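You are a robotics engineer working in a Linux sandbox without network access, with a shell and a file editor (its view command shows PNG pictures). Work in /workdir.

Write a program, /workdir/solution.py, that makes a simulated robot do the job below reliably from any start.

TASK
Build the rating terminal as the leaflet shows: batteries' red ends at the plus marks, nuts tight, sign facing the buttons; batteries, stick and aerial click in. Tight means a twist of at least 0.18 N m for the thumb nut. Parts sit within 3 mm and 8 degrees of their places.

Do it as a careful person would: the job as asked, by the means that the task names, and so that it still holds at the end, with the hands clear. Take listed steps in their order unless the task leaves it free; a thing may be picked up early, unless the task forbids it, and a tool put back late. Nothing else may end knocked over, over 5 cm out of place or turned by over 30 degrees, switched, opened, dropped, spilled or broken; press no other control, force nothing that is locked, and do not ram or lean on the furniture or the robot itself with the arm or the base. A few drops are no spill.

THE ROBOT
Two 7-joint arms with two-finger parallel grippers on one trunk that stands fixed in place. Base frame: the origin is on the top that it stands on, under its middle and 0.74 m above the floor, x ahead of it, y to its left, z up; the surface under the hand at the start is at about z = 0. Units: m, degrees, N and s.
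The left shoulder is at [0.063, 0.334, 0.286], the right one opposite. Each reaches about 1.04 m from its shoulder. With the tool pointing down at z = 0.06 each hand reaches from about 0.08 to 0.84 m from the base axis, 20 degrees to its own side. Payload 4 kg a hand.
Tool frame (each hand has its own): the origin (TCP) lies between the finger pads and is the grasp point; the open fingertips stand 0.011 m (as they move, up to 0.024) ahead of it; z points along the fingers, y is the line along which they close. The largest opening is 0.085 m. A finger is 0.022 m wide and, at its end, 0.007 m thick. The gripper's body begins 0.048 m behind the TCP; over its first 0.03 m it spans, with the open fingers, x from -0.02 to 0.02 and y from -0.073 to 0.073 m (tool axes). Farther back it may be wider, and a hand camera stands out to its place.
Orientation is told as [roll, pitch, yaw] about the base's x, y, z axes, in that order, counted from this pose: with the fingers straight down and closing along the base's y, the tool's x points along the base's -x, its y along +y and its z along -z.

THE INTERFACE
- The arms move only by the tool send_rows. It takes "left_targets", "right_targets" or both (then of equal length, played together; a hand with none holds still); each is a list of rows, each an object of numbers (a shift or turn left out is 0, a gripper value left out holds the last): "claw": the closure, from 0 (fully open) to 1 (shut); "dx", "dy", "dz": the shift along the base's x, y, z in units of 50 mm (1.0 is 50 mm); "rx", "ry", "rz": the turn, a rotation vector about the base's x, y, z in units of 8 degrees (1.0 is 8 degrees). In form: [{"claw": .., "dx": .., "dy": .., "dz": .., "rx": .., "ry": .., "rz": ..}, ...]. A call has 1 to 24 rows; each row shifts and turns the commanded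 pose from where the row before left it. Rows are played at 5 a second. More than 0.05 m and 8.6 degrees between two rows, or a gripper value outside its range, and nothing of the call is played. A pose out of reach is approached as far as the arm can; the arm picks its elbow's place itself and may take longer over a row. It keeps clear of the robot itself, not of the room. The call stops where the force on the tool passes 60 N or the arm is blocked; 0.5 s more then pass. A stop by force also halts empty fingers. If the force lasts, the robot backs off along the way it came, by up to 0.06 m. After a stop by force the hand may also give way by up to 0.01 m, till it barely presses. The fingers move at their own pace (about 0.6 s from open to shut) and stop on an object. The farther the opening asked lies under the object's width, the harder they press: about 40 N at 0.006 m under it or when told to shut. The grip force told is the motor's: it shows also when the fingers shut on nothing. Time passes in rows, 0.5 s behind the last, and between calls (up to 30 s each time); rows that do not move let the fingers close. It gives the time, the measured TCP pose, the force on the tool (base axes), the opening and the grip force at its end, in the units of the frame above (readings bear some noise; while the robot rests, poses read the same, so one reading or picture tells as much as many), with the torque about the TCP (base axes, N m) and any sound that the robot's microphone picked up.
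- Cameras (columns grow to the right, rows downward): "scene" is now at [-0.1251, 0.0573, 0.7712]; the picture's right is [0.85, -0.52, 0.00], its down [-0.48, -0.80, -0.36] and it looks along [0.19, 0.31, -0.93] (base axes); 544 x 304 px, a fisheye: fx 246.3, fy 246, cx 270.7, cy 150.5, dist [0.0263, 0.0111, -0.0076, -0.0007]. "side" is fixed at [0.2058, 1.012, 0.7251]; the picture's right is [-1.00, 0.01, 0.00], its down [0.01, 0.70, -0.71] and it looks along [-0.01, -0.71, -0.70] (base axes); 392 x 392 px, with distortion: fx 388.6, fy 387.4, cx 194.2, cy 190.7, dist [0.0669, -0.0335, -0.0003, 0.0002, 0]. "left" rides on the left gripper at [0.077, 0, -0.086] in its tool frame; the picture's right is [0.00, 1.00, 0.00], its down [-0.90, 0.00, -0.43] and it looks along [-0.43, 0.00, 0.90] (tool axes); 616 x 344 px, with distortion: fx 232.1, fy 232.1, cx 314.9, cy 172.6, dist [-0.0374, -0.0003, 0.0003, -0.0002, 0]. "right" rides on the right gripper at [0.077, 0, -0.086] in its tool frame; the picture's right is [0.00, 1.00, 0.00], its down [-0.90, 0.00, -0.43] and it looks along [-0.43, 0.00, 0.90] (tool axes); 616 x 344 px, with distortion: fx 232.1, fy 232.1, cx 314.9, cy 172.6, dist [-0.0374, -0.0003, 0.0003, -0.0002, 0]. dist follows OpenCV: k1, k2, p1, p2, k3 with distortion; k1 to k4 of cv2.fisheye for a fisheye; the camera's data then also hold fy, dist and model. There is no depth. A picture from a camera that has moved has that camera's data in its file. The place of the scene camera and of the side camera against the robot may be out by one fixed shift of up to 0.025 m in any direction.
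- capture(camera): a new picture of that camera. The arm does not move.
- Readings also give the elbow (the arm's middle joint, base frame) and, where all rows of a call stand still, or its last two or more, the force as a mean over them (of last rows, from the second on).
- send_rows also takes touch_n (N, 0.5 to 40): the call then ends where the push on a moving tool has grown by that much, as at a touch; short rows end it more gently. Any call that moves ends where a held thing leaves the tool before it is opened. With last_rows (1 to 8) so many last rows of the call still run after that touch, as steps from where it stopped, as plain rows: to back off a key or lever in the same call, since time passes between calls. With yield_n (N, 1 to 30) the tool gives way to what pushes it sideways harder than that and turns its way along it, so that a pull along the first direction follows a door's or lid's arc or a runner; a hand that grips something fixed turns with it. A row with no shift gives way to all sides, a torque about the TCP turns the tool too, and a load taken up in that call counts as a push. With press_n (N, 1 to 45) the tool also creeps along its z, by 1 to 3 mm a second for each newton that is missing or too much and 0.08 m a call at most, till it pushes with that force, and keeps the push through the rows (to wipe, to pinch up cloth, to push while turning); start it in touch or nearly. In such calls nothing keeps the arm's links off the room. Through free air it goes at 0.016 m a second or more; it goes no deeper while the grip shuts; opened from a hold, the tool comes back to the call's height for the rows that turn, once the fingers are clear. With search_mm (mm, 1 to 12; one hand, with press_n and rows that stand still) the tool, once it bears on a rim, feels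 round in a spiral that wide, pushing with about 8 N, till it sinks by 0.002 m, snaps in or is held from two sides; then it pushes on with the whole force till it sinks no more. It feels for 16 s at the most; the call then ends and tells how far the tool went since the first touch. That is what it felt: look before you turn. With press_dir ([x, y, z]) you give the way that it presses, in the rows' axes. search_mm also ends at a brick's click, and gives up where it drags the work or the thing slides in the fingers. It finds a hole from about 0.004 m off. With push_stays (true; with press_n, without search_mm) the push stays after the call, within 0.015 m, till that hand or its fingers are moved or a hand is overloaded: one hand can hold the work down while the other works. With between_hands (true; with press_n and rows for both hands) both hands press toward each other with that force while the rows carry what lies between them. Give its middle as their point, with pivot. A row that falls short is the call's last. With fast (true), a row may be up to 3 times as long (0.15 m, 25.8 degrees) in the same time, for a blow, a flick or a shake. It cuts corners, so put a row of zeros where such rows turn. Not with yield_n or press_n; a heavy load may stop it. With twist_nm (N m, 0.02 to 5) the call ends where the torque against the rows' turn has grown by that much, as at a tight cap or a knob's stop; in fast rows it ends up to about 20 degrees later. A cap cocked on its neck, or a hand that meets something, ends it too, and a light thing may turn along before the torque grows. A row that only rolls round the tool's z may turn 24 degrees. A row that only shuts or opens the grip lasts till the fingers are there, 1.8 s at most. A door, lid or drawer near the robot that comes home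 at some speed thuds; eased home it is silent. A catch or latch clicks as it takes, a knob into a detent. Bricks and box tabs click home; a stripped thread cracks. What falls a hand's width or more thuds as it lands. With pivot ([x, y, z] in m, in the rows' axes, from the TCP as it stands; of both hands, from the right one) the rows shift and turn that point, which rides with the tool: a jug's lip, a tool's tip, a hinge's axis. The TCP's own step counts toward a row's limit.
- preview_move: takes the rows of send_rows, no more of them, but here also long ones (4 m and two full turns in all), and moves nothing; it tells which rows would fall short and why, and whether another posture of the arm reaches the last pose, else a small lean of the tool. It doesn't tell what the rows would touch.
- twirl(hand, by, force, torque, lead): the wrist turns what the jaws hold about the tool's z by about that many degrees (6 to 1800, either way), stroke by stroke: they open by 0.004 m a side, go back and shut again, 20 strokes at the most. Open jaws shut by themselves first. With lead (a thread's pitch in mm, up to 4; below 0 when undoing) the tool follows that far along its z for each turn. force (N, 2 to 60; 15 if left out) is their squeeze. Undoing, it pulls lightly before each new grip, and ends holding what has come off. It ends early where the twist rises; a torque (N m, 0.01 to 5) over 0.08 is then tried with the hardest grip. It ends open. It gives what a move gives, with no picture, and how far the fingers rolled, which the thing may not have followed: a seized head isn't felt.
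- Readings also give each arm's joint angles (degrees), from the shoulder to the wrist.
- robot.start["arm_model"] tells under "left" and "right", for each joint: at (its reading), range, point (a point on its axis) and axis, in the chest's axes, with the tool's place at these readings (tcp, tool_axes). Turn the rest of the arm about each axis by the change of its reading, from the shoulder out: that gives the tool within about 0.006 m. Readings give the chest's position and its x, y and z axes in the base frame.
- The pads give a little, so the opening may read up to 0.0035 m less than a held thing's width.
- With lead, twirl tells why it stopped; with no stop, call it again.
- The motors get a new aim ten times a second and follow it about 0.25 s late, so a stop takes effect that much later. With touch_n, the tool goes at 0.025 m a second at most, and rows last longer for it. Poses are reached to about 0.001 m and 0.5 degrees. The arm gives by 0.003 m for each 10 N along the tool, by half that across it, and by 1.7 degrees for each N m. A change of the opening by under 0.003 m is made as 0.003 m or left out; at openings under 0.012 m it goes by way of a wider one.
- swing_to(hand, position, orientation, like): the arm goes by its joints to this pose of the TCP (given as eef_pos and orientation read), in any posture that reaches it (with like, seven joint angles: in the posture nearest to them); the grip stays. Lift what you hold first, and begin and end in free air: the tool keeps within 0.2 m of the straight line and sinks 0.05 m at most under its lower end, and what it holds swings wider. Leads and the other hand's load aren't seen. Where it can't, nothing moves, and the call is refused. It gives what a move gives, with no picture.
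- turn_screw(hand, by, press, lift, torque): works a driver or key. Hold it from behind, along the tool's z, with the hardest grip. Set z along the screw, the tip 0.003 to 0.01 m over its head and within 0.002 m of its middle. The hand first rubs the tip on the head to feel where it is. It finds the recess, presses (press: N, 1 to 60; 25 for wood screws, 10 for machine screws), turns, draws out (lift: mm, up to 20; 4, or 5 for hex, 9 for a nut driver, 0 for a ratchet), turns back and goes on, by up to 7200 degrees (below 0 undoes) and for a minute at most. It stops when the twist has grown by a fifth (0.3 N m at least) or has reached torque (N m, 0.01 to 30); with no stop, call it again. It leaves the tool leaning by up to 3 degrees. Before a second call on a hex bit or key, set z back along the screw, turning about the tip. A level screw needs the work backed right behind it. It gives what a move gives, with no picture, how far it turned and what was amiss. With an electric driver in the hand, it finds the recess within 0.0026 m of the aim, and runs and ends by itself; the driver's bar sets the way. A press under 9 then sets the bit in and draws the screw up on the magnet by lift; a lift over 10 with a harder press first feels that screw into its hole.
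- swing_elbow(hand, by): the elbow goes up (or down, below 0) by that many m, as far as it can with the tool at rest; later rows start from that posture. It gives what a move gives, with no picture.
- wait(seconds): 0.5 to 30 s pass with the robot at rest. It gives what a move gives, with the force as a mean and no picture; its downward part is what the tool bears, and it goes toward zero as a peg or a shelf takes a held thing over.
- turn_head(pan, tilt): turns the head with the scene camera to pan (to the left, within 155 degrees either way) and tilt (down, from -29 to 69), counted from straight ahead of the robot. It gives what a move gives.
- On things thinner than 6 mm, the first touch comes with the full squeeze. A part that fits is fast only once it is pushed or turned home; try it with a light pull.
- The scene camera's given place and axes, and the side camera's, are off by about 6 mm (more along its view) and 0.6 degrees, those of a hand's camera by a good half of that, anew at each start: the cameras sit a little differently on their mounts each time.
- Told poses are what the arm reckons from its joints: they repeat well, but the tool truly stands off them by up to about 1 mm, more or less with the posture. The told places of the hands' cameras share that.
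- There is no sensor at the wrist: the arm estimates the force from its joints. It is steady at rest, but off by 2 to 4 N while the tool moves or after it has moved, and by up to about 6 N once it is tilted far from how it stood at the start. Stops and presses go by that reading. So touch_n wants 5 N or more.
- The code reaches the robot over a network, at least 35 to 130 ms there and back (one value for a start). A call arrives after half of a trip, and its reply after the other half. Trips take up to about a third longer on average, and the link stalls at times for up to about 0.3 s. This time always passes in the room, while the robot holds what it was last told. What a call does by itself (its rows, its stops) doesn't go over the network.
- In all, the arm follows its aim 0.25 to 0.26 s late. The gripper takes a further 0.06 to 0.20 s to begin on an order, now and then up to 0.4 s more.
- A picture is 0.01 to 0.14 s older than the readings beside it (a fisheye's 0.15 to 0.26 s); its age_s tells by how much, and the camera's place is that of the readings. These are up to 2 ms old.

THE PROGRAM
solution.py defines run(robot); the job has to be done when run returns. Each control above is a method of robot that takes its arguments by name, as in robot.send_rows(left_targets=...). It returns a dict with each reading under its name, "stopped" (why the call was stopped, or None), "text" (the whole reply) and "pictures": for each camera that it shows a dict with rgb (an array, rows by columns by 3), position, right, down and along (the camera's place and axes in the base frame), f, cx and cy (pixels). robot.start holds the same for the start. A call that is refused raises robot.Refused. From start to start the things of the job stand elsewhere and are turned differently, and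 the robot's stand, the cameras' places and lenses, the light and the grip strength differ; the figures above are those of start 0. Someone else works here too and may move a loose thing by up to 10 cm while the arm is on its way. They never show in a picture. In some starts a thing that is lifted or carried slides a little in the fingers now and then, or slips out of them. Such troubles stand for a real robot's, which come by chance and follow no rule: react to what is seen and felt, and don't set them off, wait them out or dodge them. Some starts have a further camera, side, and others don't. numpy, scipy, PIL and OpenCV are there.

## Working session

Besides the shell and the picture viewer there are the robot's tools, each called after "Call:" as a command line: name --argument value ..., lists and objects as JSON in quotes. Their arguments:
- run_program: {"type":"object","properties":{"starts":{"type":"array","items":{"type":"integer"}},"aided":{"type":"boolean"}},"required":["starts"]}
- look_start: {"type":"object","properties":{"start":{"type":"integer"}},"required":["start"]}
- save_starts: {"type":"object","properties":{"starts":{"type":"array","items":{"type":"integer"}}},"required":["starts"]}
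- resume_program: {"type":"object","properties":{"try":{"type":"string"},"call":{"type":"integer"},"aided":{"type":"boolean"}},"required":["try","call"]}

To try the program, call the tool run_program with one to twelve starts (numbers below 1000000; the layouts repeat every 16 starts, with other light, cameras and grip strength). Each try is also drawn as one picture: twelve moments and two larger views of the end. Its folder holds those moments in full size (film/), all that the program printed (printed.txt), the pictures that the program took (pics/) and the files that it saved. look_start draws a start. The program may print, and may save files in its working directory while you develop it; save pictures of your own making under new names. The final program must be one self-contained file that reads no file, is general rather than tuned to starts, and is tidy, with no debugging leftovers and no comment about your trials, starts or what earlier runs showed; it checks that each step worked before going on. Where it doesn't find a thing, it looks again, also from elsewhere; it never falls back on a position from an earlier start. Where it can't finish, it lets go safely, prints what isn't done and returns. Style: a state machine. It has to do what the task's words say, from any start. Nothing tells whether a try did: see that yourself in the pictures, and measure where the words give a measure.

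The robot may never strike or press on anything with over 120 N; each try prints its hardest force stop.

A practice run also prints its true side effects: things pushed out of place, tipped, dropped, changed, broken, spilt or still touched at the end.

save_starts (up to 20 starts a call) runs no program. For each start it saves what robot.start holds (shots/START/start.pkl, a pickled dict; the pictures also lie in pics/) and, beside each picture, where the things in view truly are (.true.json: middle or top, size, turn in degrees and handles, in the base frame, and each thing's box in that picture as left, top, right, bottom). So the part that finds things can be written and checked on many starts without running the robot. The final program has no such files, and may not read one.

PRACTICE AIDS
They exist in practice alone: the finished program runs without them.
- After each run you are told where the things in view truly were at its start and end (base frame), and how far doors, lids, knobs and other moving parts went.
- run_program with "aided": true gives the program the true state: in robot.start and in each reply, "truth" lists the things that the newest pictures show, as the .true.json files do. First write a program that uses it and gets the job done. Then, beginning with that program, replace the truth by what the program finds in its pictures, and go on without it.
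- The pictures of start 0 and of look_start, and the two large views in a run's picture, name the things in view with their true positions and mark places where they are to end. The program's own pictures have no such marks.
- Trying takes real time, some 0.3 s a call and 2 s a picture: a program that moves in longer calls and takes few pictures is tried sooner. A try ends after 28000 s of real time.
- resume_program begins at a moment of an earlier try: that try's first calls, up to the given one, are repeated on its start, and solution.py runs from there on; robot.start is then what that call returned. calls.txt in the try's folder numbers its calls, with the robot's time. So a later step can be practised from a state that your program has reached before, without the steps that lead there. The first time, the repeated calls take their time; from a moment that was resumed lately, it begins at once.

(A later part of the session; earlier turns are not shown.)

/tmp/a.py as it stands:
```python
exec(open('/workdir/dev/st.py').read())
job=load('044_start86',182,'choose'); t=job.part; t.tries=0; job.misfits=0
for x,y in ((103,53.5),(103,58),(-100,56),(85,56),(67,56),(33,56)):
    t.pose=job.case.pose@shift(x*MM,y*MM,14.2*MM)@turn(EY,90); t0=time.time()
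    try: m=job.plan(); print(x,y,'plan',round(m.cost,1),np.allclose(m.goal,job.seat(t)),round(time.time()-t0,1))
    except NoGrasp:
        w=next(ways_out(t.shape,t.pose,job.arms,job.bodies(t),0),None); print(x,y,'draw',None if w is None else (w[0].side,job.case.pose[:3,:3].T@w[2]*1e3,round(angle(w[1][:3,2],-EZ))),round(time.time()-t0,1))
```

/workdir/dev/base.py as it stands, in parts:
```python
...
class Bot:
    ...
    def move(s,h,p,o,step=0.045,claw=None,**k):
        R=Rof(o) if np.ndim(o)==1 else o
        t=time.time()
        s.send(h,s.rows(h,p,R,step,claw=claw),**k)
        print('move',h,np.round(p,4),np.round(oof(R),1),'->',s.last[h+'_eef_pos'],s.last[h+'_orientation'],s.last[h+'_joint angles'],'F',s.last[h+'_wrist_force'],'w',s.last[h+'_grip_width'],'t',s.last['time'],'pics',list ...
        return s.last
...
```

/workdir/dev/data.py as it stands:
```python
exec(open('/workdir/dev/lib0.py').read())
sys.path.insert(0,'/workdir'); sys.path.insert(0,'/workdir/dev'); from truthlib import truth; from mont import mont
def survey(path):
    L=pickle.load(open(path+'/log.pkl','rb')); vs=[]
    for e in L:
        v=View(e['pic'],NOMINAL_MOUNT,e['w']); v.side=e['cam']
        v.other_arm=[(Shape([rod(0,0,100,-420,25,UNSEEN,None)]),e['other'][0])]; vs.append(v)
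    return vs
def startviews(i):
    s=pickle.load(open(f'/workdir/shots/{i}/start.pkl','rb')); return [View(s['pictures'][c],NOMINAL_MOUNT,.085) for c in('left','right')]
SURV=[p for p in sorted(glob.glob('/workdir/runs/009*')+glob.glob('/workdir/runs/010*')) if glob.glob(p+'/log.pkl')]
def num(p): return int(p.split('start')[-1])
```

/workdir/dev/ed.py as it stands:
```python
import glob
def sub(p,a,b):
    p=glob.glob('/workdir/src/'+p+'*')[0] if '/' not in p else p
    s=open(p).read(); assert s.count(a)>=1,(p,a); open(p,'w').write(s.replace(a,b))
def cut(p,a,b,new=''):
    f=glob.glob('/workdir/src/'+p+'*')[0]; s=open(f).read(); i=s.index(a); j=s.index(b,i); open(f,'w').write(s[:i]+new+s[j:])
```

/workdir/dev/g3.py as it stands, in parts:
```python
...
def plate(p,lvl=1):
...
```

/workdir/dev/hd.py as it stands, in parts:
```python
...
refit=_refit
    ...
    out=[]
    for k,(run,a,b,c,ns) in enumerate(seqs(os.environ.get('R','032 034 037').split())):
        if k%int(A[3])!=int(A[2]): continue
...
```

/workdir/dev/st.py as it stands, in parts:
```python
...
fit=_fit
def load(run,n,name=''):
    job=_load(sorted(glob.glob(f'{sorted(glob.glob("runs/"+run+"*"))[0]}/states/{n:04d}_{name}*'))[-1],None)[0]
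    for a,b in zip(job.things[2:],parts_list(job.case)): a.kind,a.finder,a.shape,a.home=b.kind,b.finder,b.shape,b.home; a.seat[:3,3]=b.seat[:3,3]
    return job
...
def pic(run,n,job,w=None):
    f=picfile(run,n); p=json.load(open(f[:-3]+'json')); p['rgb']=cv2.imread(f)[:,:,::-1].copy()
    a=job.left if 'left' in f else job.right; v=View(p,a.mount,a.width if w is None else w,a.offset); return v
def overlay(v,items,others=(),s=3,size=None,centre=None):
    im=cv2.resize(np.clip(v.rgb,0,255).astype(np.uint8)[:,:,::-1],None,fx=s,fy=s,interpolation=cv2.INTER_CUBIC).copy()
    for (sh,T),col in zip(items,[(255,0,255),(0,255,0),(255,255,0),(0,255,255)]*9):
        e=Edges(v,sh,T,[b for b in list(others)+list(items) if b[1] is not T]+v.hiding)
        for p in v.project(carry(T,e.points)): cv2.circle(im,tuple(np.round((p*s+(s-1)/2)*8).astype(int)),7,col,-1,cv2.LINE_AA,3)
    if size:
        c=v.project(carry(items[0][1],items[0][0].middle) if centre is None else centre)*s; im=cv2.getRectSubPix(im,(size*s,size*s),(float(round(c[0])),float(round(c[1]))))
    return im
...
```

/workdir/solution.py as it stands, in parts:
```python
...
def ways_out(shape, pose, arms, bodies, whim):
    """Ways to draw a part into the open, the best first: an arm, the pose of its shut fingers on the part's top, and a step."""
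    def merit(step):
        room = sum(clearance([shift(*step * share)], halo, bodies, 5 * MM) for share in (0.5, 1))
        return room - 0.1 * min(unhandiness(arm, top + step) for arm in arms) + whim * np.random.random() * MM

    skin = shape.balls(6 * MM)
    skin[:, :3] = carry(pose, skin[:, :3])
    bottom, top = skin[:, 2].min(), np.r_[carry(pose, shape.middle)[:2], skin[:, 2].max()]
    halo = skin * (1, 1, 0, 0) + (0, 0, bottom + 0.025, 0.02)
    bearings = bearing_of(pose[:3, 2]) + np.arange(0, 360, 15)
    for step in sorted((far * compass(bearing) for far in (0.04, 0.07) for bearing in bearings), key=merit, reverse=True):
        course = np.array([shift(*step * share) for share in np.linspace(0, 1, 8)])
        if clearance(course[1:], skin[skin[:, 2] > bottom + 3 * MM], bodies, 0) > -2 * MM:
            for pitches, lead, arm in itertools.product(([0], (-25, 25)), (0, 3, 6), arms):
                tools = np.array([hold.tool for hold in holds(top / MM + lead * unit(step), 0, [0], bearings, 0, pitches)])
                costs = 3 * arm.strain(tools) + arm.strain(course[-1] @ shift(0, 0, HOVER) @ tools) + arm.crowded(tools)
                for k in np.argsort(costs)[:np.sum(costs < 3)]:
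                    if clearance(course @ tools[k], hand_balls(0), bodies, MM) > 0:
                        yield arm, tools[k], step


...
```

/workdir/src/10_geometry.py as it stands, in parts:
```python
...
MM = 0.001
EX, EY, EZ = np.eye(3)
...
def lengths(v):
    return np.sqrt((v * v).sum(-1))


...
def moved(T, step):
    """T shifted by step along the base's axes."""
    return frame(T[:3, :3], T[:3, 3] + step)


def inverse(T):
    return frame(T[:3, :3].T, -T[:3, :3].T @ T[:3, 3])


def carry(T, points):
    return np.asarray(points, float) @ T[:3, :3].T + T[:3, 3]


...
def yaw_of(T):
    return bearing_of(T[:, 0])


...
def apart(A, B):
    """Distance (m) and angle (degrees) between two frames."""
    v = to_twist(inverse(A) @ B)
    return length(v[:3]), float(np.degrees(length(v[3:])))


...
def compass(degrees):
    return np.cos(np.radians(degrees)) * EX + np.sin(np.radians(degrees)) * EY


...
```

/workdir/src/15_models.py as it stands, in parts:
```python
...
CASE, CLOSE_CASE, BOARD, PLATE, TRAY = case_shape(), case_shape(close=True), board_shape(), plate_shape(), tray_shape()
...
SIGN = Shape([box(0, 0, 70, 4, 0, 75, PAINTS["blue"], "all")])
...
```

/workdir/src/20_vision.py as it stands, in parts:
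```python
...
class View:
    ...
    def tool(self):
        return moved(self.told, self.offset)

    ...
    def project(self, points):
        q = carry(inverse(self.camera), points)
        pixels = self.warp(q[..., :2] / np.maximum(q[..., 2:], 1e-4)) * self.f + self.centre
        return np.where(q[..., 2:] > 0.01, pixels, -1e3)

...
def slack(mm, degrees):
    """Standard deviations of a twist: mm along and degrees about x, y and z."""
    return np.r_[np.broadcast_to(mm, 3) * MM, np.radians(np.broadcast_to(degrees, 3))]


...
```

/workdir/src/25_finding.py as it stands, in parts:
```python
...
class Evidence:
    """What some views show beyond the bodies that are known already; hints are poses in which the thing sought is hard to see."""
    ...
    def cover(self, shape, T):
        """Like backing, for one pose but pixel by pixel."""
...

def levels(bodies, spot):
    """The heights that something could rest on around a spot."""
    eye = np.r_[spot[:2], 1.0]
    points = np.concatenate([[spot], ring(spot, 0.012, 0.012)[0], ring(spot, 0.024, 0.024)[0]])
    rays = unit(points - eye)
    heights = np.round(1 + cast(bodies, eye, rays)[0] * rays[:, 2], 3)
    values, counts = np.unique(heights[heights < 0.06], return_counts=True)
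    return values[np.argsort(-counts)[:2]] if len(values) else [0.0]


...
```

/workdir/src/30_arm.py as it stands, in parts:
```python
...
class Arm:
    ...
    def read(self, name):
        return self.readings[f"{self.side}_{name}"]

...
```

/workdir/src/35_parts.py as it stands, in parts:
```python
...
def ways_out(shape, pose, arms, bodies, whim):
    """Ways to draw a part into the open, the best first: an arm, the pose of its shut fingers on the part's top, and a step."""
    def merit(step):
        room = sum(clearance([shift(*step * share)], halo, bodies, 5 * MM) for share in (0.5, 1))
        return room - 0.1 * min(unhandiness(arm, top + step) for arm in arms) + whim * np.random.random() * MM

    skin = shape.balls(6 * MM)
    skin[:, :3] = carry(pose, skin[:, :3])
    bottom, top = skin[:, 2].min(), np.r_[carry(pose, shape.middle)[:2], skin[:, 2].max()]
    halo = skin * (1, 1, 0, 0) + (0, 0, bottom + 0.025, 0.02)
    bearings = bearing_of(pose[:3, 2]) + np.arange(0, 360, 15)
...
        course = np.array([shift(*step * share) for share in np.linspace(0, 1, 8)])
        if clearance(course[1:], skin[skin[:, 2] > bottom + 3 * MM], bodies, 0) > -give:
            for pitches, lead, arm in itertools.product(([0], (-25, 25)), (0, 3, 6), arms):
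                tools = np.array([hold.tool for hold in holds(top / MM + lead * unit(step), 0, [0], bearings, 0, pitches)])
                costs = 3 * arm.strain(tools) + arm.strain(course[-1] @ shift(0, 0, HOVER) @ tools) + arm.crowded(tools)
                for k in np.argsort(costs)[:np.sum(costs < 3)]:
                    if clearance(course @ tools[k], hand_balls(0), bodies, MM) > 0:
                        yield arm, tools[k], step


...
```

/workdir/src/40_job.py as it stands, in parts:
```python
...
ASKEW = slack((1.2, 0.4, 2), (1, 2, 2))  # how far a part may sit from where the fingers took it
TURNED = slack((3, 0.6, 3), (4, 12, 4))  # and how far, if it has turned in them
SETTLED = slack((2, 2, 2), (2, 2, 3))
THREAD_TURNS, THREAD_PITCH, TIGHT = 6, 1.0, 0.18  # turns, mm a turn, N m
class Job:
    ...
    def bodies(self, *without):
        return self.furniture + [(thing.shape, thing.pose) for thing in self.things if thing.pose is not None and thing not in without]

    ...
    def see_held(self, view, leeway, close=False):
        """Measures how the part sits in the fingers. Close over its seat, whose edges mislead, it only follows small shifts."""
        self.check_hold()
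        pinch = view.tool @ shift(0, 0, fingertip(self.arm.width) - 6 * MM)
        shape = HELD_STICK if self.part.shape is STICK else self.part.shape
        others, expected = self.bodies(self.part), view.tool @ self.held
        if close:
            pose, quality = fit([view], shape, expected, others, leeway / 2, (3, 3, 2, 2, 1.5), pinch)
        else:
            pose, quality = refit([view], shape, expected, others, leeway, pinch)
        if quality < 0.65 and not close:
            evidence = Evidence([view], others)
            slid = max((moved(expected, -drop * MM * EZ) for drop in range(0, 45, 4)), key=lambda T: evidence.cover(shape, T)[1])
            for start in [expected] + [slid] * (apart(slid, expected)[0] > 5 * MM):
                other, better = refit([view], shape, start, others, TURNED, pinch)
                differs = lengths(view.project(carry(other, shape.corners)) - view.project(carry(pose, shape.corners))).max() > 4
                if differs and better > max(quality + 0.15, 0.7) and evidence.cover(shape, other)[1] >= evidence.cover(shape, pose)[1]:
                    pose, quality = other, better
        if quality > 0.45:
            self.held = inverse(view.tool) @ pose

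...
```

```bash
cd /workdir; cat > /tmp/e.py <<'E'
exec(open('dev/ed.py').read())
sub('35','''    for step in sorted((far * compass(bearing) for far in (0.04, 0.07) for bearing in bearings), key=merit, reverse=True):
''','''    steps = sorted((far * compass(bearing) for far in (0.04, 0.07) for bearing in bearings), key=merit, reverse=True)
    for give, step in itertools.product((0.6 * MM, 2 * MM), steps):
''')
sub('35','''bodies, 0) > -2 * MM:''','''bodies, 0) > -give:''')
E
python /tmp/e.py; python /tmp/a.py | head -3; grep -v "swing\|preview\|cpu\|recover\|fit#\|'touch_n': 9\|{} z\|twirl" runs/044_start93/log.txt | awk '/approach thumb/{p=1} p' | cut -c1-165 | grep -v "^-\?0\.\|release" | head -100
```

```text
103 53.5 draw ('left', array([-70.,   0.,   0.]), 0) 16.9
103 58 draw ('left', array([-40.,   0.,   0.]), 25) 15.8
-100 56 draw ('left', array([40., -0.,  0.]), 0) 14.0
[488 t=652.6] approach thumb nut  
[497 t=663.6] pick  [341.04 -96.15  18.66] tip1 
     move left seat cost 2.8 tilt 1,0 open 38,38 [ 0.26 15.43 -7.21  0.  ]
[515 t=684.5] insert   short 13.2
   #516 686.5 l 12 {'touch_n': 6} z 66.5 F [1.0, 1.5, -1.1] w 0.0259 45.3 stopped in row 7 (left hand): TOUCH
[516 t=686.5] tighten   short 5.5
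[527 t=884.9] approach thumb nut  
[534 t=895.0] pick  [347.29  86.68  12.82] tip90 
     move left STAGE [408.  340.   12.8] cost 2.5 tilt 0,0 open 38,38 [ 0.35 20.38 -1.66  0.  ]
[546 t=916.2] set_down   
   #549 922.3 l 24 {'touch_n': 6} z 30.6 F [1.0, 1.6, 1.2] w 0.024 44.5 stopped in row 18 (left hand): TOUCH
   #550 923.3 l 2 {'press_n': 5} z 30.6 F [0.0, 1.5, 6.1] w 0.024 44.8
[553 t=927.4] approach thumb nut  
     noway right 13 ways [0.39 0.26 0.12] 180 -> [0.39 0.34 0.08] 180 [   0.6    59.02 -111.24   54.12    0.68   66.4  -102.56   49.52] [  82.   55.    7.   70.   48
  !! SETBACK the right arm has no way there
[569 t=952.3] examine   
[575 t=960.3] approach thumb nut  
     noway right 13 ways [0.39 0.26 0.13] 181 -> [0.39 0.34 0.08] 181 [   0.6    58.13 -111.62   55.39    0.68   65.15 -103.15   50.67] [  83.   54.    7.   72.   50
  !! SETBACK the right arm has no way there
[589 t=984.0] examine   
[595 t=991.9] approach thumb nut  
     noway right 13 ways [0.39 0.26 0.13] 181 -> [0.39 0.34 0.08] 181 [   0.6    57.54 -111.42   55.58    0.67   64.44 -103.11   50.82] [  82.   54.    6.   73.   51
  !! SETBACK the right arm has no way there
[611 t=1020.2] examine   
[617 t=1028.3] approach thumb nut  
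[629 t=1046.0] pick  [406.61 339.61  12.82] tip89 
     move left STAGE [492.    4.   12.8] cost 2.7 tilt 15,0 open 26,26 [   0.54   45.45 -112.96    0.  ]
[644 t=1074.6] set_down   
   #647 1079.6 l 24 {'touch_n': 6} z 33.9 F [0.3, 0.1, 1.6] w 0.0141 44.3 stopped in row 17 (left hand): TOUCH
   #648 1080.6 l 2 {'press_n': 5} z 33.9 F [-0.4, 0.8, 5.7] w 0.0141 45.0
[651 t=1084.7] approach thumb nut  
[664 t=1100.2] pick  [429.77 133.11  12.87] tip91 
     move right STAGE [432. 136.   7.] cost 11.6 tilt 46,45 open 38,38 [  0.56  56.5  133.38  57.96]
[679 t=1121.2] set_down   
   #682 1126.5 r 24 {'touch_n': 6} z 27.8 F [0.2, 1.5, 2.1] w 0.024 44.3 stopped in row 18 (right hand): TOUCH
   #683 1127.5 r 2 {'press_n': 5} z 27.7 F [1.1, 2.2, 4.9] w 0.024 44.9
[686 t=1131.2] approach thumb nut  
[717 t=1177.0] pick  [432.55 136.61   7.07] tip1 
     move right seat cost 0.3 tilt 1,0 open 38,38 [   0.57   51.63 -100.      0.  ]
[735 t=1202.0] insert   short 12.8
   #736 1204.4 r 12 {'touch_n': 6} z 68.3 F [0.6, 1.0, -0.5] w 0.0256 44.7 stopped in row 9 (right hand): TOUCH
[736 t=1204.4] tighten   short 6.6
[755 t=1408.6] approach memory stick  
[762 t=1417.1] pick  [388.59  38.68  24.64] tip1 
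     move left seat cost 0.2 tilt 1,0 open 21,21 [  0.28  22.41 -86.08   0.  ]
[780 t=1434.0] insert   short 10.1
   #781 1435.8 l 10 {'touch_n': 6} z 90.2 F [0.4, 0.5, 0.4] w 0.009 44.8 stopped in row 6 (left hand): TOUCH
   #782 1437.0 l 3 {'press_n': 7} z 89.8 F [-0.6, 0.7, 8.1] w 0.009 44.2
   #783 1443.5 l 3 {'press_n': 10, 'search_mm': 3.5} z 89.2 F [0.4, 1.9, -0.1] w 0.009 45.2 the left tool went since the first touch: [-0.0004, 0.0011, -0.0005] stop
   #784 1445.2 l 5 {'press_n': 25} z 83.8 F [-1.8, 1.6, 14.9] w 0.009 44.6 heard: snap
[787 t=1448.2] approach aerial  
[796 t=1458.7] pick  [ 386.65 -141.37   51.17] tip0 
     move right seat cost 0.0 tilt 0,0 open 25,25 [ 0.61 59.72  3.6   0.  ]
  !! SETBACK stopped in row 21 (right hand): the held thing left the tool; the commanded pose is now the measured one
   #809 1475.0 r wait {'seconds': 1} z 107.3 F [0.6, 0.6, -1.0] w 0.0 34.3
[811 t=1477.5] seek aerial  
[817 t=1482.4] approach aerial  
  !! SETBACK no grasp takes the aerial further
[831 t=1508.0] examine   
[837 t=1516.2] draw_out   
   #841 1530.2 l 21 {'touch_n': 6} z 35.9 F [-0.3, 0.7, 0.0] w 0.0 36.6 stopped in row 21 (left hand): TOUCH
   #842 1532.8 l 10 {'press_n': 7} z 32.5 F [2.7, 1.1, 5.7] w 0.0 36.2
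[844 t=1535.4] seek aerial  
[850 t=1541.0] approach aerial  
  !! SETBACK no grasp takes the aerial further
[850 t=1541.0] examine   
[856 t=1552.5] draw_out   
   #860 1567.2 l 21 {'touch_n': 6} z 35.9 F [0.1, 1.3, 1.1] w 0.0 36.3 stopped in row 21 (left hand): TOUCH
   #861 1569.9 l 10 {'press_n': 7} z 30.4 F [0.2, 1.0, 1.8] w 0.0 35.8
[862 t=1570.9] seek aerial  
[868 t=1575.9] approach aerial  
[875 t=1588.1] pick  [448.78 331.98   6.08] tip91 
     move left STAGE [424.25 146.21   6.3 ] cost 8.9 tilt 1,0 open 25,25 [  0.44  31.48 -30.51   0.  ]
[888 t=1613.9] set_down   
   #891 1620.0 l 24 {'touch_n': 6} z 26.4 F [0.8, 1.7, 0.1] w 0.0128 45.0 stopped in row 20 (left hand): TOUCH
   #892 1621.0 l 2 {'press_n': 5} z 25.6 F [-0.8, 2.0, 7.3] w 0.0128 44.7
[895 t=1624.9] approach aerial  
[916 t=1655.9] pick  [423.77 320.74   6.11] tip91 
     move right STAGE [492.   4.   0.] cost 11.1 tilt 46,45 open 25,25 [ 0.63 79.24 42.32 38.57]
[929 t=1676.0] set_down   
   #932 1682.9 r 24 {'touch_n': 6} z 37.0 F [-0.9, -1.4, -0.7] w 0.0128 44.6 stopped in row 18 (right hand): TOUCH
   #933 1683.9 r 2 {'press_n': 5} z 36.8 F [-1.5, -3.2, 5.1] w 0.0128 44.9
[937 t=1689.0] approach aerial  
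[976 t=1735.5] pick  [431.68 135.21  39.53] tip0 
     move left seat cost 0.3 tilt 0,0 open 25,25 [ 0.31 24.05 90.54  0.  ]
[999 t=1767.4] insert   short 10.4
   #1000 1768.6 l 10 {'touch_n': 6} z 84.5 F [0.4, -0.1, 0.8] w 0.0128 44.8 stopped in row 3 (left hand): TOUCH
   #1001 1769.8 l 3 {'press_n': 7} z 84.5 F [-0.8, 1.0, 8.4] w 0.0128 44.8
   #1002 1773.7 l 3 {'press_n': 10, 'search_mm': 3.5} z 76.3 F [2.4, 1.5, 1.4] w 0.0128 44.6 the left tool went since the first touch: [-0.0005, -0.0006, -0.0082] he
[1004 t=1776.0] approach sign  
[1015 t=1790.6] pick  [396.62 -51.09  50.15] tip0 
     move right seat cost 0.1 tilt 0,0 open 16,16 [ 0.68 74.42 30.35  0.  ]
[1035 t=1812.5] insert   short 23.2
   #1036 1814.8 r 14 {'touch_n': 6} z 129.6 F [-1.5, 3.4, 0.3] w 0.0038 40.6 stopped in row 9 (right hand): TOUCH
   #1037 1816.1 r 3 {'press_n': 7} z 129.5 F [-2.7, 2.9, 6.9] w 0.0045 40.5
   #1038 1824.0 r 3 {'press_n': 10, 'search_mm': 3.5} z 129.8 F [-0.6, 2.2, 0.0] w 0.0045 40.9 the right tool went since the first touch: [0.0021, 0.0024, 0.0002] st
  !! SETBACK the sign did not go in
   #1039 1825.7 r wait {'seconds': 1} z 129.8 F [-0.5, 1.4, -0.7] w 0.0038 40.9
  !! SETBACK the sign hangs lower than it seemed
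   #1050 1835.0 r wait {'seconds': 1} z 143.1 F [-0.2, 1.6, -1.7] w 0.0038 41.2
```

```bash
cd /workdir; awk '/approach sign/{p=1} p' runs/044_start93/log.txt | grep -v "swing\|preview\|cpu\|recover" | cut -c1-150 | head -56; awk '/\[553 t/{p=1} /\[575 t/{p=0} p' runs/044_start93/log.txt | cut -c1-250; sed -n '/def ways/,/def feel/p' src/30_arm.py
```

```text
[1004 t=1776.0] approach sign  
[1015 t=1790.6] pick  [396.62 -51.09  50.15] tip0 
     move right seat cost 0.1 tilt 0,0 open 16,16 [ 0.68 74.42 30.35  0.  ]
   #1021 1798.0 r 1 {} z 89.8 F [1.5, 1.3, 0.0] w 0.0038 40.9
     fit#1022 held q=0.78 d [ 0.4 -0.1  0. ] [0.  0.1 0.6]
     fit#1025 held q=0.67 d [-0.  -0.1 -0.1] [0.  0.1 0.3]
     fit#1028 held q=0.71 d [0.7 0.  0.9] [ 0.  -0.5  0.3]
     fit#1028 guide q=0.95 d [ 0.   0.3 -0.1] [ 0.  -0.1 -0.1]
   #1030 1808.6 r 4 {'touch_n': 9} z 142.4 F [-0.7, 1.2, 6.9] w 0.0038 40.8
     fit#1031 guide q=0.96 d [-0.1  0.3 -0.1] [ 0.  -0.1  0. ]
   #1035 1812.5 r 3 {'touch_n': 9} z 136.7 F [-0.5, 3.7, 3.9] w 0.0045 41.2
[1035 t=1812.5] insert   short 23.2
   #1036 1814.8 r 14 {'touch_n': 6} z 129.6 F [-1.5, 3.4, 0.3] w 0.0038 40.6 stopped in row 9 (right hand): TOUCH
   #1037 1816.1 r 3 {'press_n': 7} z 129.5 F [-2.7, 2.9, 6.9] w 0.0045 40.5
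   #1038 1824.0 r 3 {'press_n': 10, 'search_mm': 3.5} z 129.8 F [-0.6, 2.2, 0.0] w 0.0045 40.9 the right tool went since the first touch: [0.0021, 0.0
  !! SETBACK the sign did not go in
   #1039 1825.7 r wait {'seconds': 1} z 129.8 F [-0.5, 1.4, -0.7] w 0.0038 40.9
     fit#1041 held q=0.78 d [ 0.6 -0.1  0.9] [ 1.2  0.9 -0.8]
     fit#1044 held q=0.83 d [-0.2 -0.   0.2] [0.4 0.4 0.2]
     fit#1044 guide q=0.97 d [ 0.2 -0.5 -0.1] [ 0.  -0.1  0. ]
   #1046 1830.8 r 4 {'touch_n': 9} z 143.4 F [-1.2, -0.8, 7.0] w 0.0038 41.0
     fit#1047 guide q=0.96 d [-0.2  0.4 -0.1] [ 0.  -0.1  0. ]
   #1049 1833.4 r 3 {'touch_n': 9} z 143.2 F [0.0, 1.5, -1.1] w 0.0038 41.0 stopped in row 3 (right hand): TOUCH
  !! SETBACK the sign hangs lower than it seemed
   #1050 1835.0 r wait {'seconds': 1} z 143.1 F [-0.2, 1.6, -1.7] w 0.0038 41.2
     fit#1052 held q=0.95 d [-1.   0.2 -1.2] [-0.7  0.3  0.4]
     fit#1055 held q=0.89 d [-0.1  0.2  0.2] [-0.2  0.1 -0.4]
     fit#1055 guide q=0.97 d [-0.2 -0.2 -0. ] [ 0.  -0.1 -0. ]
   #1057 1840.1 r 4 {'touch_n': 9} z 151.0 F [0.1, 1.4, -1.4] w 0.0038 41.1
     fit#1058 guide q=0.98 d [ 0.1  0.  -0.1] [ 0.  -0.1 -0. ]
   #1060 1842.2 r 2 {'touch_n': 9} z 145.1 F [0.0, 1.9, -1.4] w 0.0038 41.0
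[1060 t=1842.2] insert   short 17.0
   #1061 1844.2 r 14 {'touch_n': 6} z 142.2 F [0.0, 1.5, -0.9] w 0.0038 40.9 stopped in row 7 (right hand): TOUCH
   #1062 1845.4 r 3 {'press_n': 7} z 142.1 F [-0.9, 1.5, 6.7] w 0.0038 40.8
   #1063 1862.2 r 3 {'press_n': 10, 'search_mm': 5.5} z 140.4 F [-3.2, 2.5, 8.0] w 0.0045 41.1 the right tool went since the first touch: [0.005, 0.00
  !! SETBACK the sign did not go in
   #1065 1864.6 r wait {'seconds': 1} z 140.6 F [-2.7, 2.6, 5.7] w 0.0045 41.2
     fit#1067 held q=0.74 d [-0.2  0.3 -0. ] [ 1.8 -2.5 -0.8]
[1070 t=1872.1] set_down   
     fit#1071 held q=0.95 d [-0.1 -0.   0. ] [-0.8 -0.3  0.2]
   #1073 1878.2 r 24 {'touch_n': 6} z 95.5 F [0.1, 0.6, -0.6] w 0.0038 40.9 stopped in row 23 (right hand): TOUCH
   #1074 1879.2 r 2 {'press_n': 5} z 95.4 F [0.0, -0.3, 5.1] w 0.0038 41.0
[1078 t=1883.9] approach sign  
[1097 t=1907.2] pick  [532.38   9.98   2.  ] tip90 
     move right STAGE [548.48  22.75  35.  ] cost 12.3 tilt 45,45 open 85,85 [  0.59  68.67 -45.37  46.47]
   #1103 1920.5 r 12 {'touch_n': 6} z 16.1 F [-0.6, -1.4, -0.4] w 0.0848 0.2 stopped in row 10 (right hand): TOUCH
   #1105 1922.9 r 1 {} z 18.8 F [-0.4, -2.5, 1.0] w 0.0749 45.4
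     fit#1106 held q=0.93 d [0.6 0.2 0. ] [-0.7  0.8 -0.5]
     fit#1109 held q=0.97 d [ 0.1 -0.   0.5] [ 0.6 -0.2  0.4]
[1111 t=1932.4] set_down   
     fit#1112 held q=0.88 d [0.1 0.  0.3] [-0.1 -0.5 -0.3]
   #1114 1937.7 r 24 {'touch_n': 6} z 42.2 F [-0.7, -1.2, -0.3] w 0.0749 44.9 stopped in row 18 (right hand): TOUCH
   #1115 1938.7 r 2 {'press_n': 5} z 42.0 F [-0.9, -2.2, 6.3] w 0.0749 44.8
[1119 t=1943.5] approach sign  
[1145 t=1985.1] pick  [359.57 112.65  35.  ] tip90 
     move left seat cost 13.2 tilt 45,45 open 16,16 [  0.41  67.15 162.16  29.03]
[553 t=927.4] approach thumb nut  
   #554 swing l [ -5.  27.  -4. 121.   3.  34.  -2.] [ 1. -0.  2. -0. -1.  0.  1.] [-0.1  0.2  0.2]
   #555 swing l [-13.  28. -14. 121.  12.  34. -10.] [ 1. -0.  1. -0. -1.  0.  0.] [ 0.   0.  -0.1]
   #559 swing r [ 6. 13. -1. 88.  0. 80.  3.] [ 1. -0.  1. -0. -0.  0.  1.] [-0.  -0.1  0.1]
     noway right 13 ways [0.39 0.26 0.12] 180 -> [0.39 0.34 0.08] 180 [   0.6    59.02 -111.24   54.12    0.68   66.4  -102.56   49.52] [  82.   55.    7.   70.   48.   57. -107.]
  !! SETBACK the right arm has no way there
[566 t=942.1] recover   
   #569 swing r [  0.  10.   0. 100.   0.  70.   0.] [ 12.   3.   6. -13.  -1.  10.   5.] [-0.5 -0.2 -0.3]
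[569 t=952.3] examine   
    def ways(self, start, goal, balls, bodies):
        """Ways from start to goal that the arm reaches and that keep clear of the bodies: the roomy and low ones first."""
        at_ends = clearance([start, goal], balls, bodies, 0.02) - 0.002
        rooms = [0.015, 0.002] + [at_ends] * (at_ends < 0.002)
        spin = wrap(heading(goal)[0] - heading(start)[0])
        for room, height, bulge, timing in itertools.product(rooms, (0, 0.11, 0.15, 0.2, 0.27, 0.36), (0, 0.07, 0.15), (None, 0.5, 0, 1)):
            if 0 < height < min(start[2, 3], goal[2, 3]):
                continue
            for degrees in (spin, spin - np.copysign(360, spin)):
                way, least = arch(start, goal, height, bulge, degrees, timing), min(room, at_ends)
                out_of_reach = np.isinf(self.strain(way))
                strays = out_of_reach[np.argmin(out_of_reach):].any()
                if strays or np.abs(np.diff(self.postures(way)[2])).max(initial=0) > 60 or clearance(way, balls, bodies, least) < least:
                    continue
                crossing = [pose for A, B in zip(way, way[1:]) for pose in between(A, B, 0.02, 5)
                            if all(length((pose - end)[:2, 3]) > 0.02 or apart(pose, end)[1] > 12 for end in (start, goal))]
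                if not crossing or clearance(crossing, balls, bodies, room) >= room:
                    yield way[1:] or way

    def set_elbow(self, way, bodies, now=24):
        """Swivels the elbow to where it will fare best along the way; tells whether it will do there."""
        pose, furniture = self.aim, [bodies[index] for index in unseen(bodies)]
        starts = self.linkage.swivels(self.read("joint angles"), pose, now)
        courses = np.array(list(itertools.accumulate(way, self.linkage.toward, initial=starts)))
        near, askew = (values.reshape(courses.shape[:2]) for values in self.linkage.unease(courses.reshape(-1, 7), furniture))
        on_the_swivel = np.r_[np.maximum.accumulate(near[0, now::-1])[:0:-1], np.maximum.accumulate(near[0, now:])]
        effort = np.abs(np.arange(len(starts)) - now)
        costs = 3 * near.max(0) ** 2 + (3 * near ** 2 + askew ** 2).mean(0) + askew[-1] ** 2 + 0.3 * (effort > 0) + 0.02 * effort
        costs[np.maximum(on_the_swivel, near.max(0)) > max(1, near[0, now] + 0.02)] = np.inf
        best = costs.argmin()
        if np.isinf(costs[best]):
            return False
        for index in np.linspace(now, best, 1 + (effort[best] + 3) // 4)[1:]:
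            self.swing(pose, starts[round(index)])
        return np.isfinite(costs[lengths(starts - self.read("joint angles")).argmin()])

    def travel(self, goal, bodies, load=np.zeros((0, 4)), onward=()):
        """Goes to the goal through free air, provided that it could go on from there through `onward`."""
        balls = np.concatenate([hand_balls(round(self.width, 3)), load])
        for way in itertools.islice(self.ways(self.aim, goal, balls, bodies), 0, 13, 4):
            if self.set_elbow(way + list(onward), bodies) and self.can_follow(way + list(onward)):
                self.follow(way)
                return
        self.barred.append(goal)
        raise NoWay(f"the {self.side} arm has no way there")
```

```bash
cd /workdir; grep "^10[23][0-9] \|^104[0-9] " runs/044_start93/elbow.txt | cut -c1-200 | sed 's/.*(.r/r/' | head -14; sed -n '1029,1036p' runs/044_start93/calls.txt | cut -c1-220; cat > /tmp/a.py <<'E'
exec(open('/workdir/dev/st.py').read())
job=load('044_start93',1035,'insert')
ims=[overlay(pic('044_start93',n,job),[(SIGN,pic('044_start93',n,job).tool@job.held),(PLATE,job.plate.pose)],s=1) for n in (1028,1031)]
import glob
fs=sorted(glob.glob('runs/044_start93/film/*')); print(fs[-5:])
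cv2.imwrite('/tmp/o.png',np.hstack(ims)); print(job.leaflet[:3,3],yaw_of(job.leaflet))
E
python /tmp/a.py
```

```text
r', [0.2702, -0.2159, 0.6329], [29.8, 34.7, -14.2, 104.9, 12.3, 42.1, 39.2])
r', [0.2688, -0.2172, 0.633], [29.8, 34.7, -14.2, 105.0, 12.3, 42.1, 39.1])
r', [0.2599, -0.2252, 0.641], [29.2, 32.7, -15.0, 103.9, 11.5, 45.2, 39.8])
r', [0.2452, -0.237, 0.6519], [28.3, 29.7, -16.0, 102.0, 10.4, 50.0, 40.8])
r', [0.234, -0.0169, 0.5071], [61.8, 58.4, -14.7, 41.5, 12.7, 81.7, 26.0])
r', [0.2339, -0.0219, 0.5129], [61.4, 57.6, -14.9, 43.5, 12.8, 80.0, 26.3])
r', [0.2349, -0.0209, 0.5112], [61.4, 57.9, -14.8, 44.3, 12.8, 78.7, 26.1])
r', [0.236, -0.0211, 0.5099], [61.3, 58.0, -14.8, 45.2, 12.8, 77.6, 25.7])
r', [0.234, -0.0221, 0.5139], [61.4, 57.4, -14.7, 46.4, 13.1, 76.6, 25.6])
r', [0.2349, -0.0201, 0.511], [61.5, 57.9, -14.7, 44.7, 13.0, 78.2, 26.1])
r', [0.2339, -0.0192, 0.51], [61.6, 58.1, -14.6, 45.0, 13.2, 77.8, 25.8])
r', [0.2349, -0.0179, 0.507], [61.6, 58.5, -14.5, 45.4, 13.2, 77.1, 25.6])
r', [0.2341, -0.0182, 0.5072], [61.7, 58.5, -14.4, 45.5, 13.3, 77.0, 25.6])
r', [0.235, -0.0099, 0.4959], [62.2, 60.3, -14.1, 41.4, 13.2, 80.4, 25.6])
1029 1807.2 s send_rows
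1030 1808.6 s send_rows
1031 1808.7 s capture
1032 1809.7 s send_rows
1033 1810.5 s send_rows
1034 1811.3 s send_rows
1035 1812.5 s send_rows
1036 1814.8 s send_rows
['runs/044_start93/film/07_918s.png', 'runs/044_start93/film/08_1131s.png', 'runs/044_start93/film/09_1460s.png', 'runs/044_start93/film/10_1706s.png', 'runs/044_start93/film/11_2068s.png']
[0.48 0.35 0.  ] -85.18516916364794
```

View /tmp/o.png

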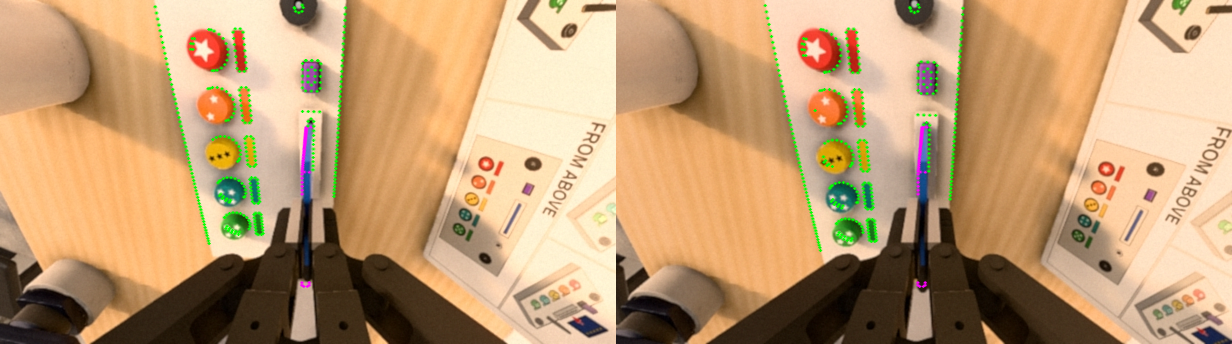

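```bash
cd /workdir; cat > /tmp/a.py <<'E'
exec(open('/workdir/dev/st.py').read())
job=load('044_start93',1035,'insert'); H=inverse(job.move.hold.tool); H=load('044_start93',1015,'pick').move.hold.tool; H=inverse(H)
ims=[]
for n in (1022,1025,1028,1031,1041):
    v=pic('044_start93',n,job); im=overlay(v,[(SIGN,v.tool@H)],s=4)[100*4:320*4,275*4:340*4]; ims.append(im)
    ev=Evidence([v],job.bodies(job.part)); print(n,[round(float(ev.cover(SIGN,moved(v.tool@H,-d*MM*EZ))[1])) for d in range(-8,30,4)])
cv2.imwrite('/tmp/o.png',np.hstack(ims))
E
python /tmp/a.py
```

```text
1022 [638, 700, 750, 763, 711, 668, 613, 580, 548, 527]
1025 [205, 288, 351, 407, 445, 486, 519, 509, 480, 442]
1028 [276, 327, 366, 402, 438, 475, 496, 478, 431, 390]
1031 [304, 363, 420, 471, 510, 548, 568, 540, 509, 476]
1041 [220, 270, 312, 352, 380, 410, 433, 417, 395, 367]
```

View /tmp/o.png

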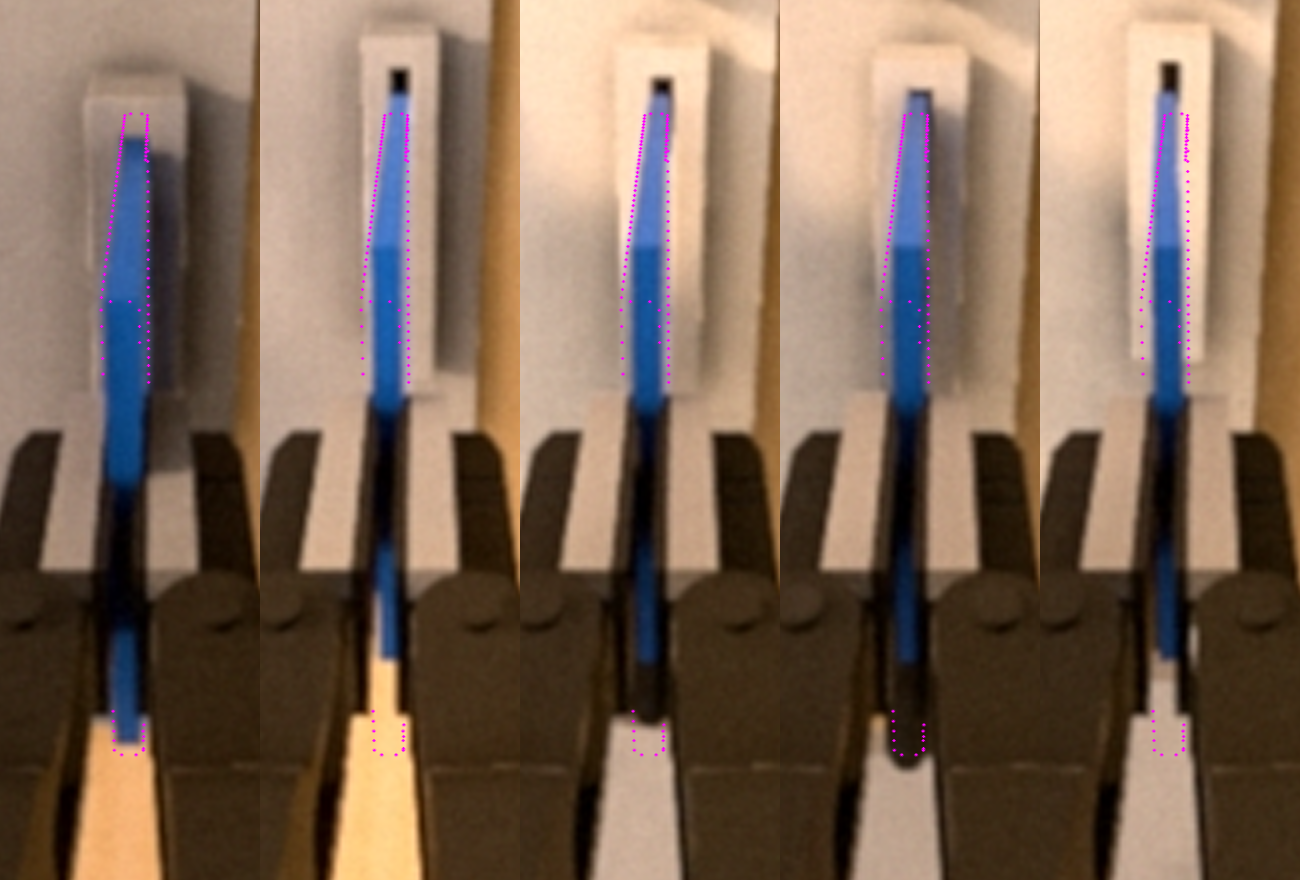

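```bash
cd /workdir; cat > /tmp/e.py <<'E'
exec(open('dev/ed.py').read())
cut('40','''        if close:
            pose, quality = fit([view], shape, expected''','''        if quality > 0.45:
            self.held''','''        if close:
            pose, quality = fit([view], shape, expected, others, leeway / 2, (3, 3, 2, 2, 1.5), pinch)
        else:
            pose, quality = trace_held(view, shape, expected, others, leeway, pinch)
''')
sub('40','''TURNED = slack((3, 0.6, 3), (4, 12, 4))  # and how far, if it has turned in them
''','')
sub('25','''def levels(bodies, spot):''','''def trace_held(view, shape, expected, others, leeway, pinch):
    """The pose of a part in the fingers and the share of its edges that match; it may have turned or slid down in them."""
    def painted(T):
        return evidence.cover(shape, T)[1]

    evidence = Evidence([view], others)
    pose, quality = refit([view], shape, expected, others, leeway, pinch)
    slid = max((moved(expected, -drop * MM * EZ) for drop in range(0, 45, 4)), key=painted)
    if quality < 0.65 or painted(slid) > 1.15 * painted(pose) + 20:
        for start in [expected] + [slid] * (apart(slid, expected)[0] > 5 * MM):
            other, better = refit([view], shape, start, others, slack((3, 0.6, 3), (4, 12, 4)), pinch)
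            differs = lengths(view.project(carry(other, shape.corners)) - view.project(carry(pose, shape.corners))).max() > 4
            margin = 0 if painted(other) > 1.15 * painted(pose) + 20 else 0.15
            if differs and better > max(quality + margin, 0.7) and painted(other) >= painted(pose):
                pose, quality = other, better
    return pose, quality


def levels(bodies, spot):''')
E
python /tmp/e.py; sed -i "s/R','032 034 037'/R','042 043 044'/" dev/hd.py
for k in 0 1; do python dev/hd.py n2 $k 2 > /tmp/hd$k.log 2>&1 & done; wait; cat /tmp/hd0.log /tmp/hd1.log | tail -5
cat > /tmp/b.py <<'E'
exec(open('/workdir/dev/st.py').read())
out=sum((pickle.load(open(f'/tmp/hd_n2_{k}.pk','rb')) for k in (0,1)),[])
prev={(r[0],r[1]):r[6][-1] for r in sum((pickle.load(open(f'/tmp/hd_new_{k}.pk','rb')) for k in (0,1)),[])}
print(len(out))
for run,a,b,c,ns,name,H,old in out:
    old=prev.get((run,a),old)
    d,r=apart(H[-1],old); d0,r0=apart(H[-1],H[0])
    if d>1.0e-3 or r>2.5: print(run,a,name,'vs old',round(d*1e3,1),round(r,1),'vs nominal new',round(d0*1e3,1),round(r0,1),'old',np.round(np.array(apart(old,H[0]))*(1e3,1),1))
E
python /tmp/b.py
```

```text
377
044_start93 1015 sign vs old 15.4 1.2 vs nominal new 16.0 1.9 old [1.4 1.5]
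```

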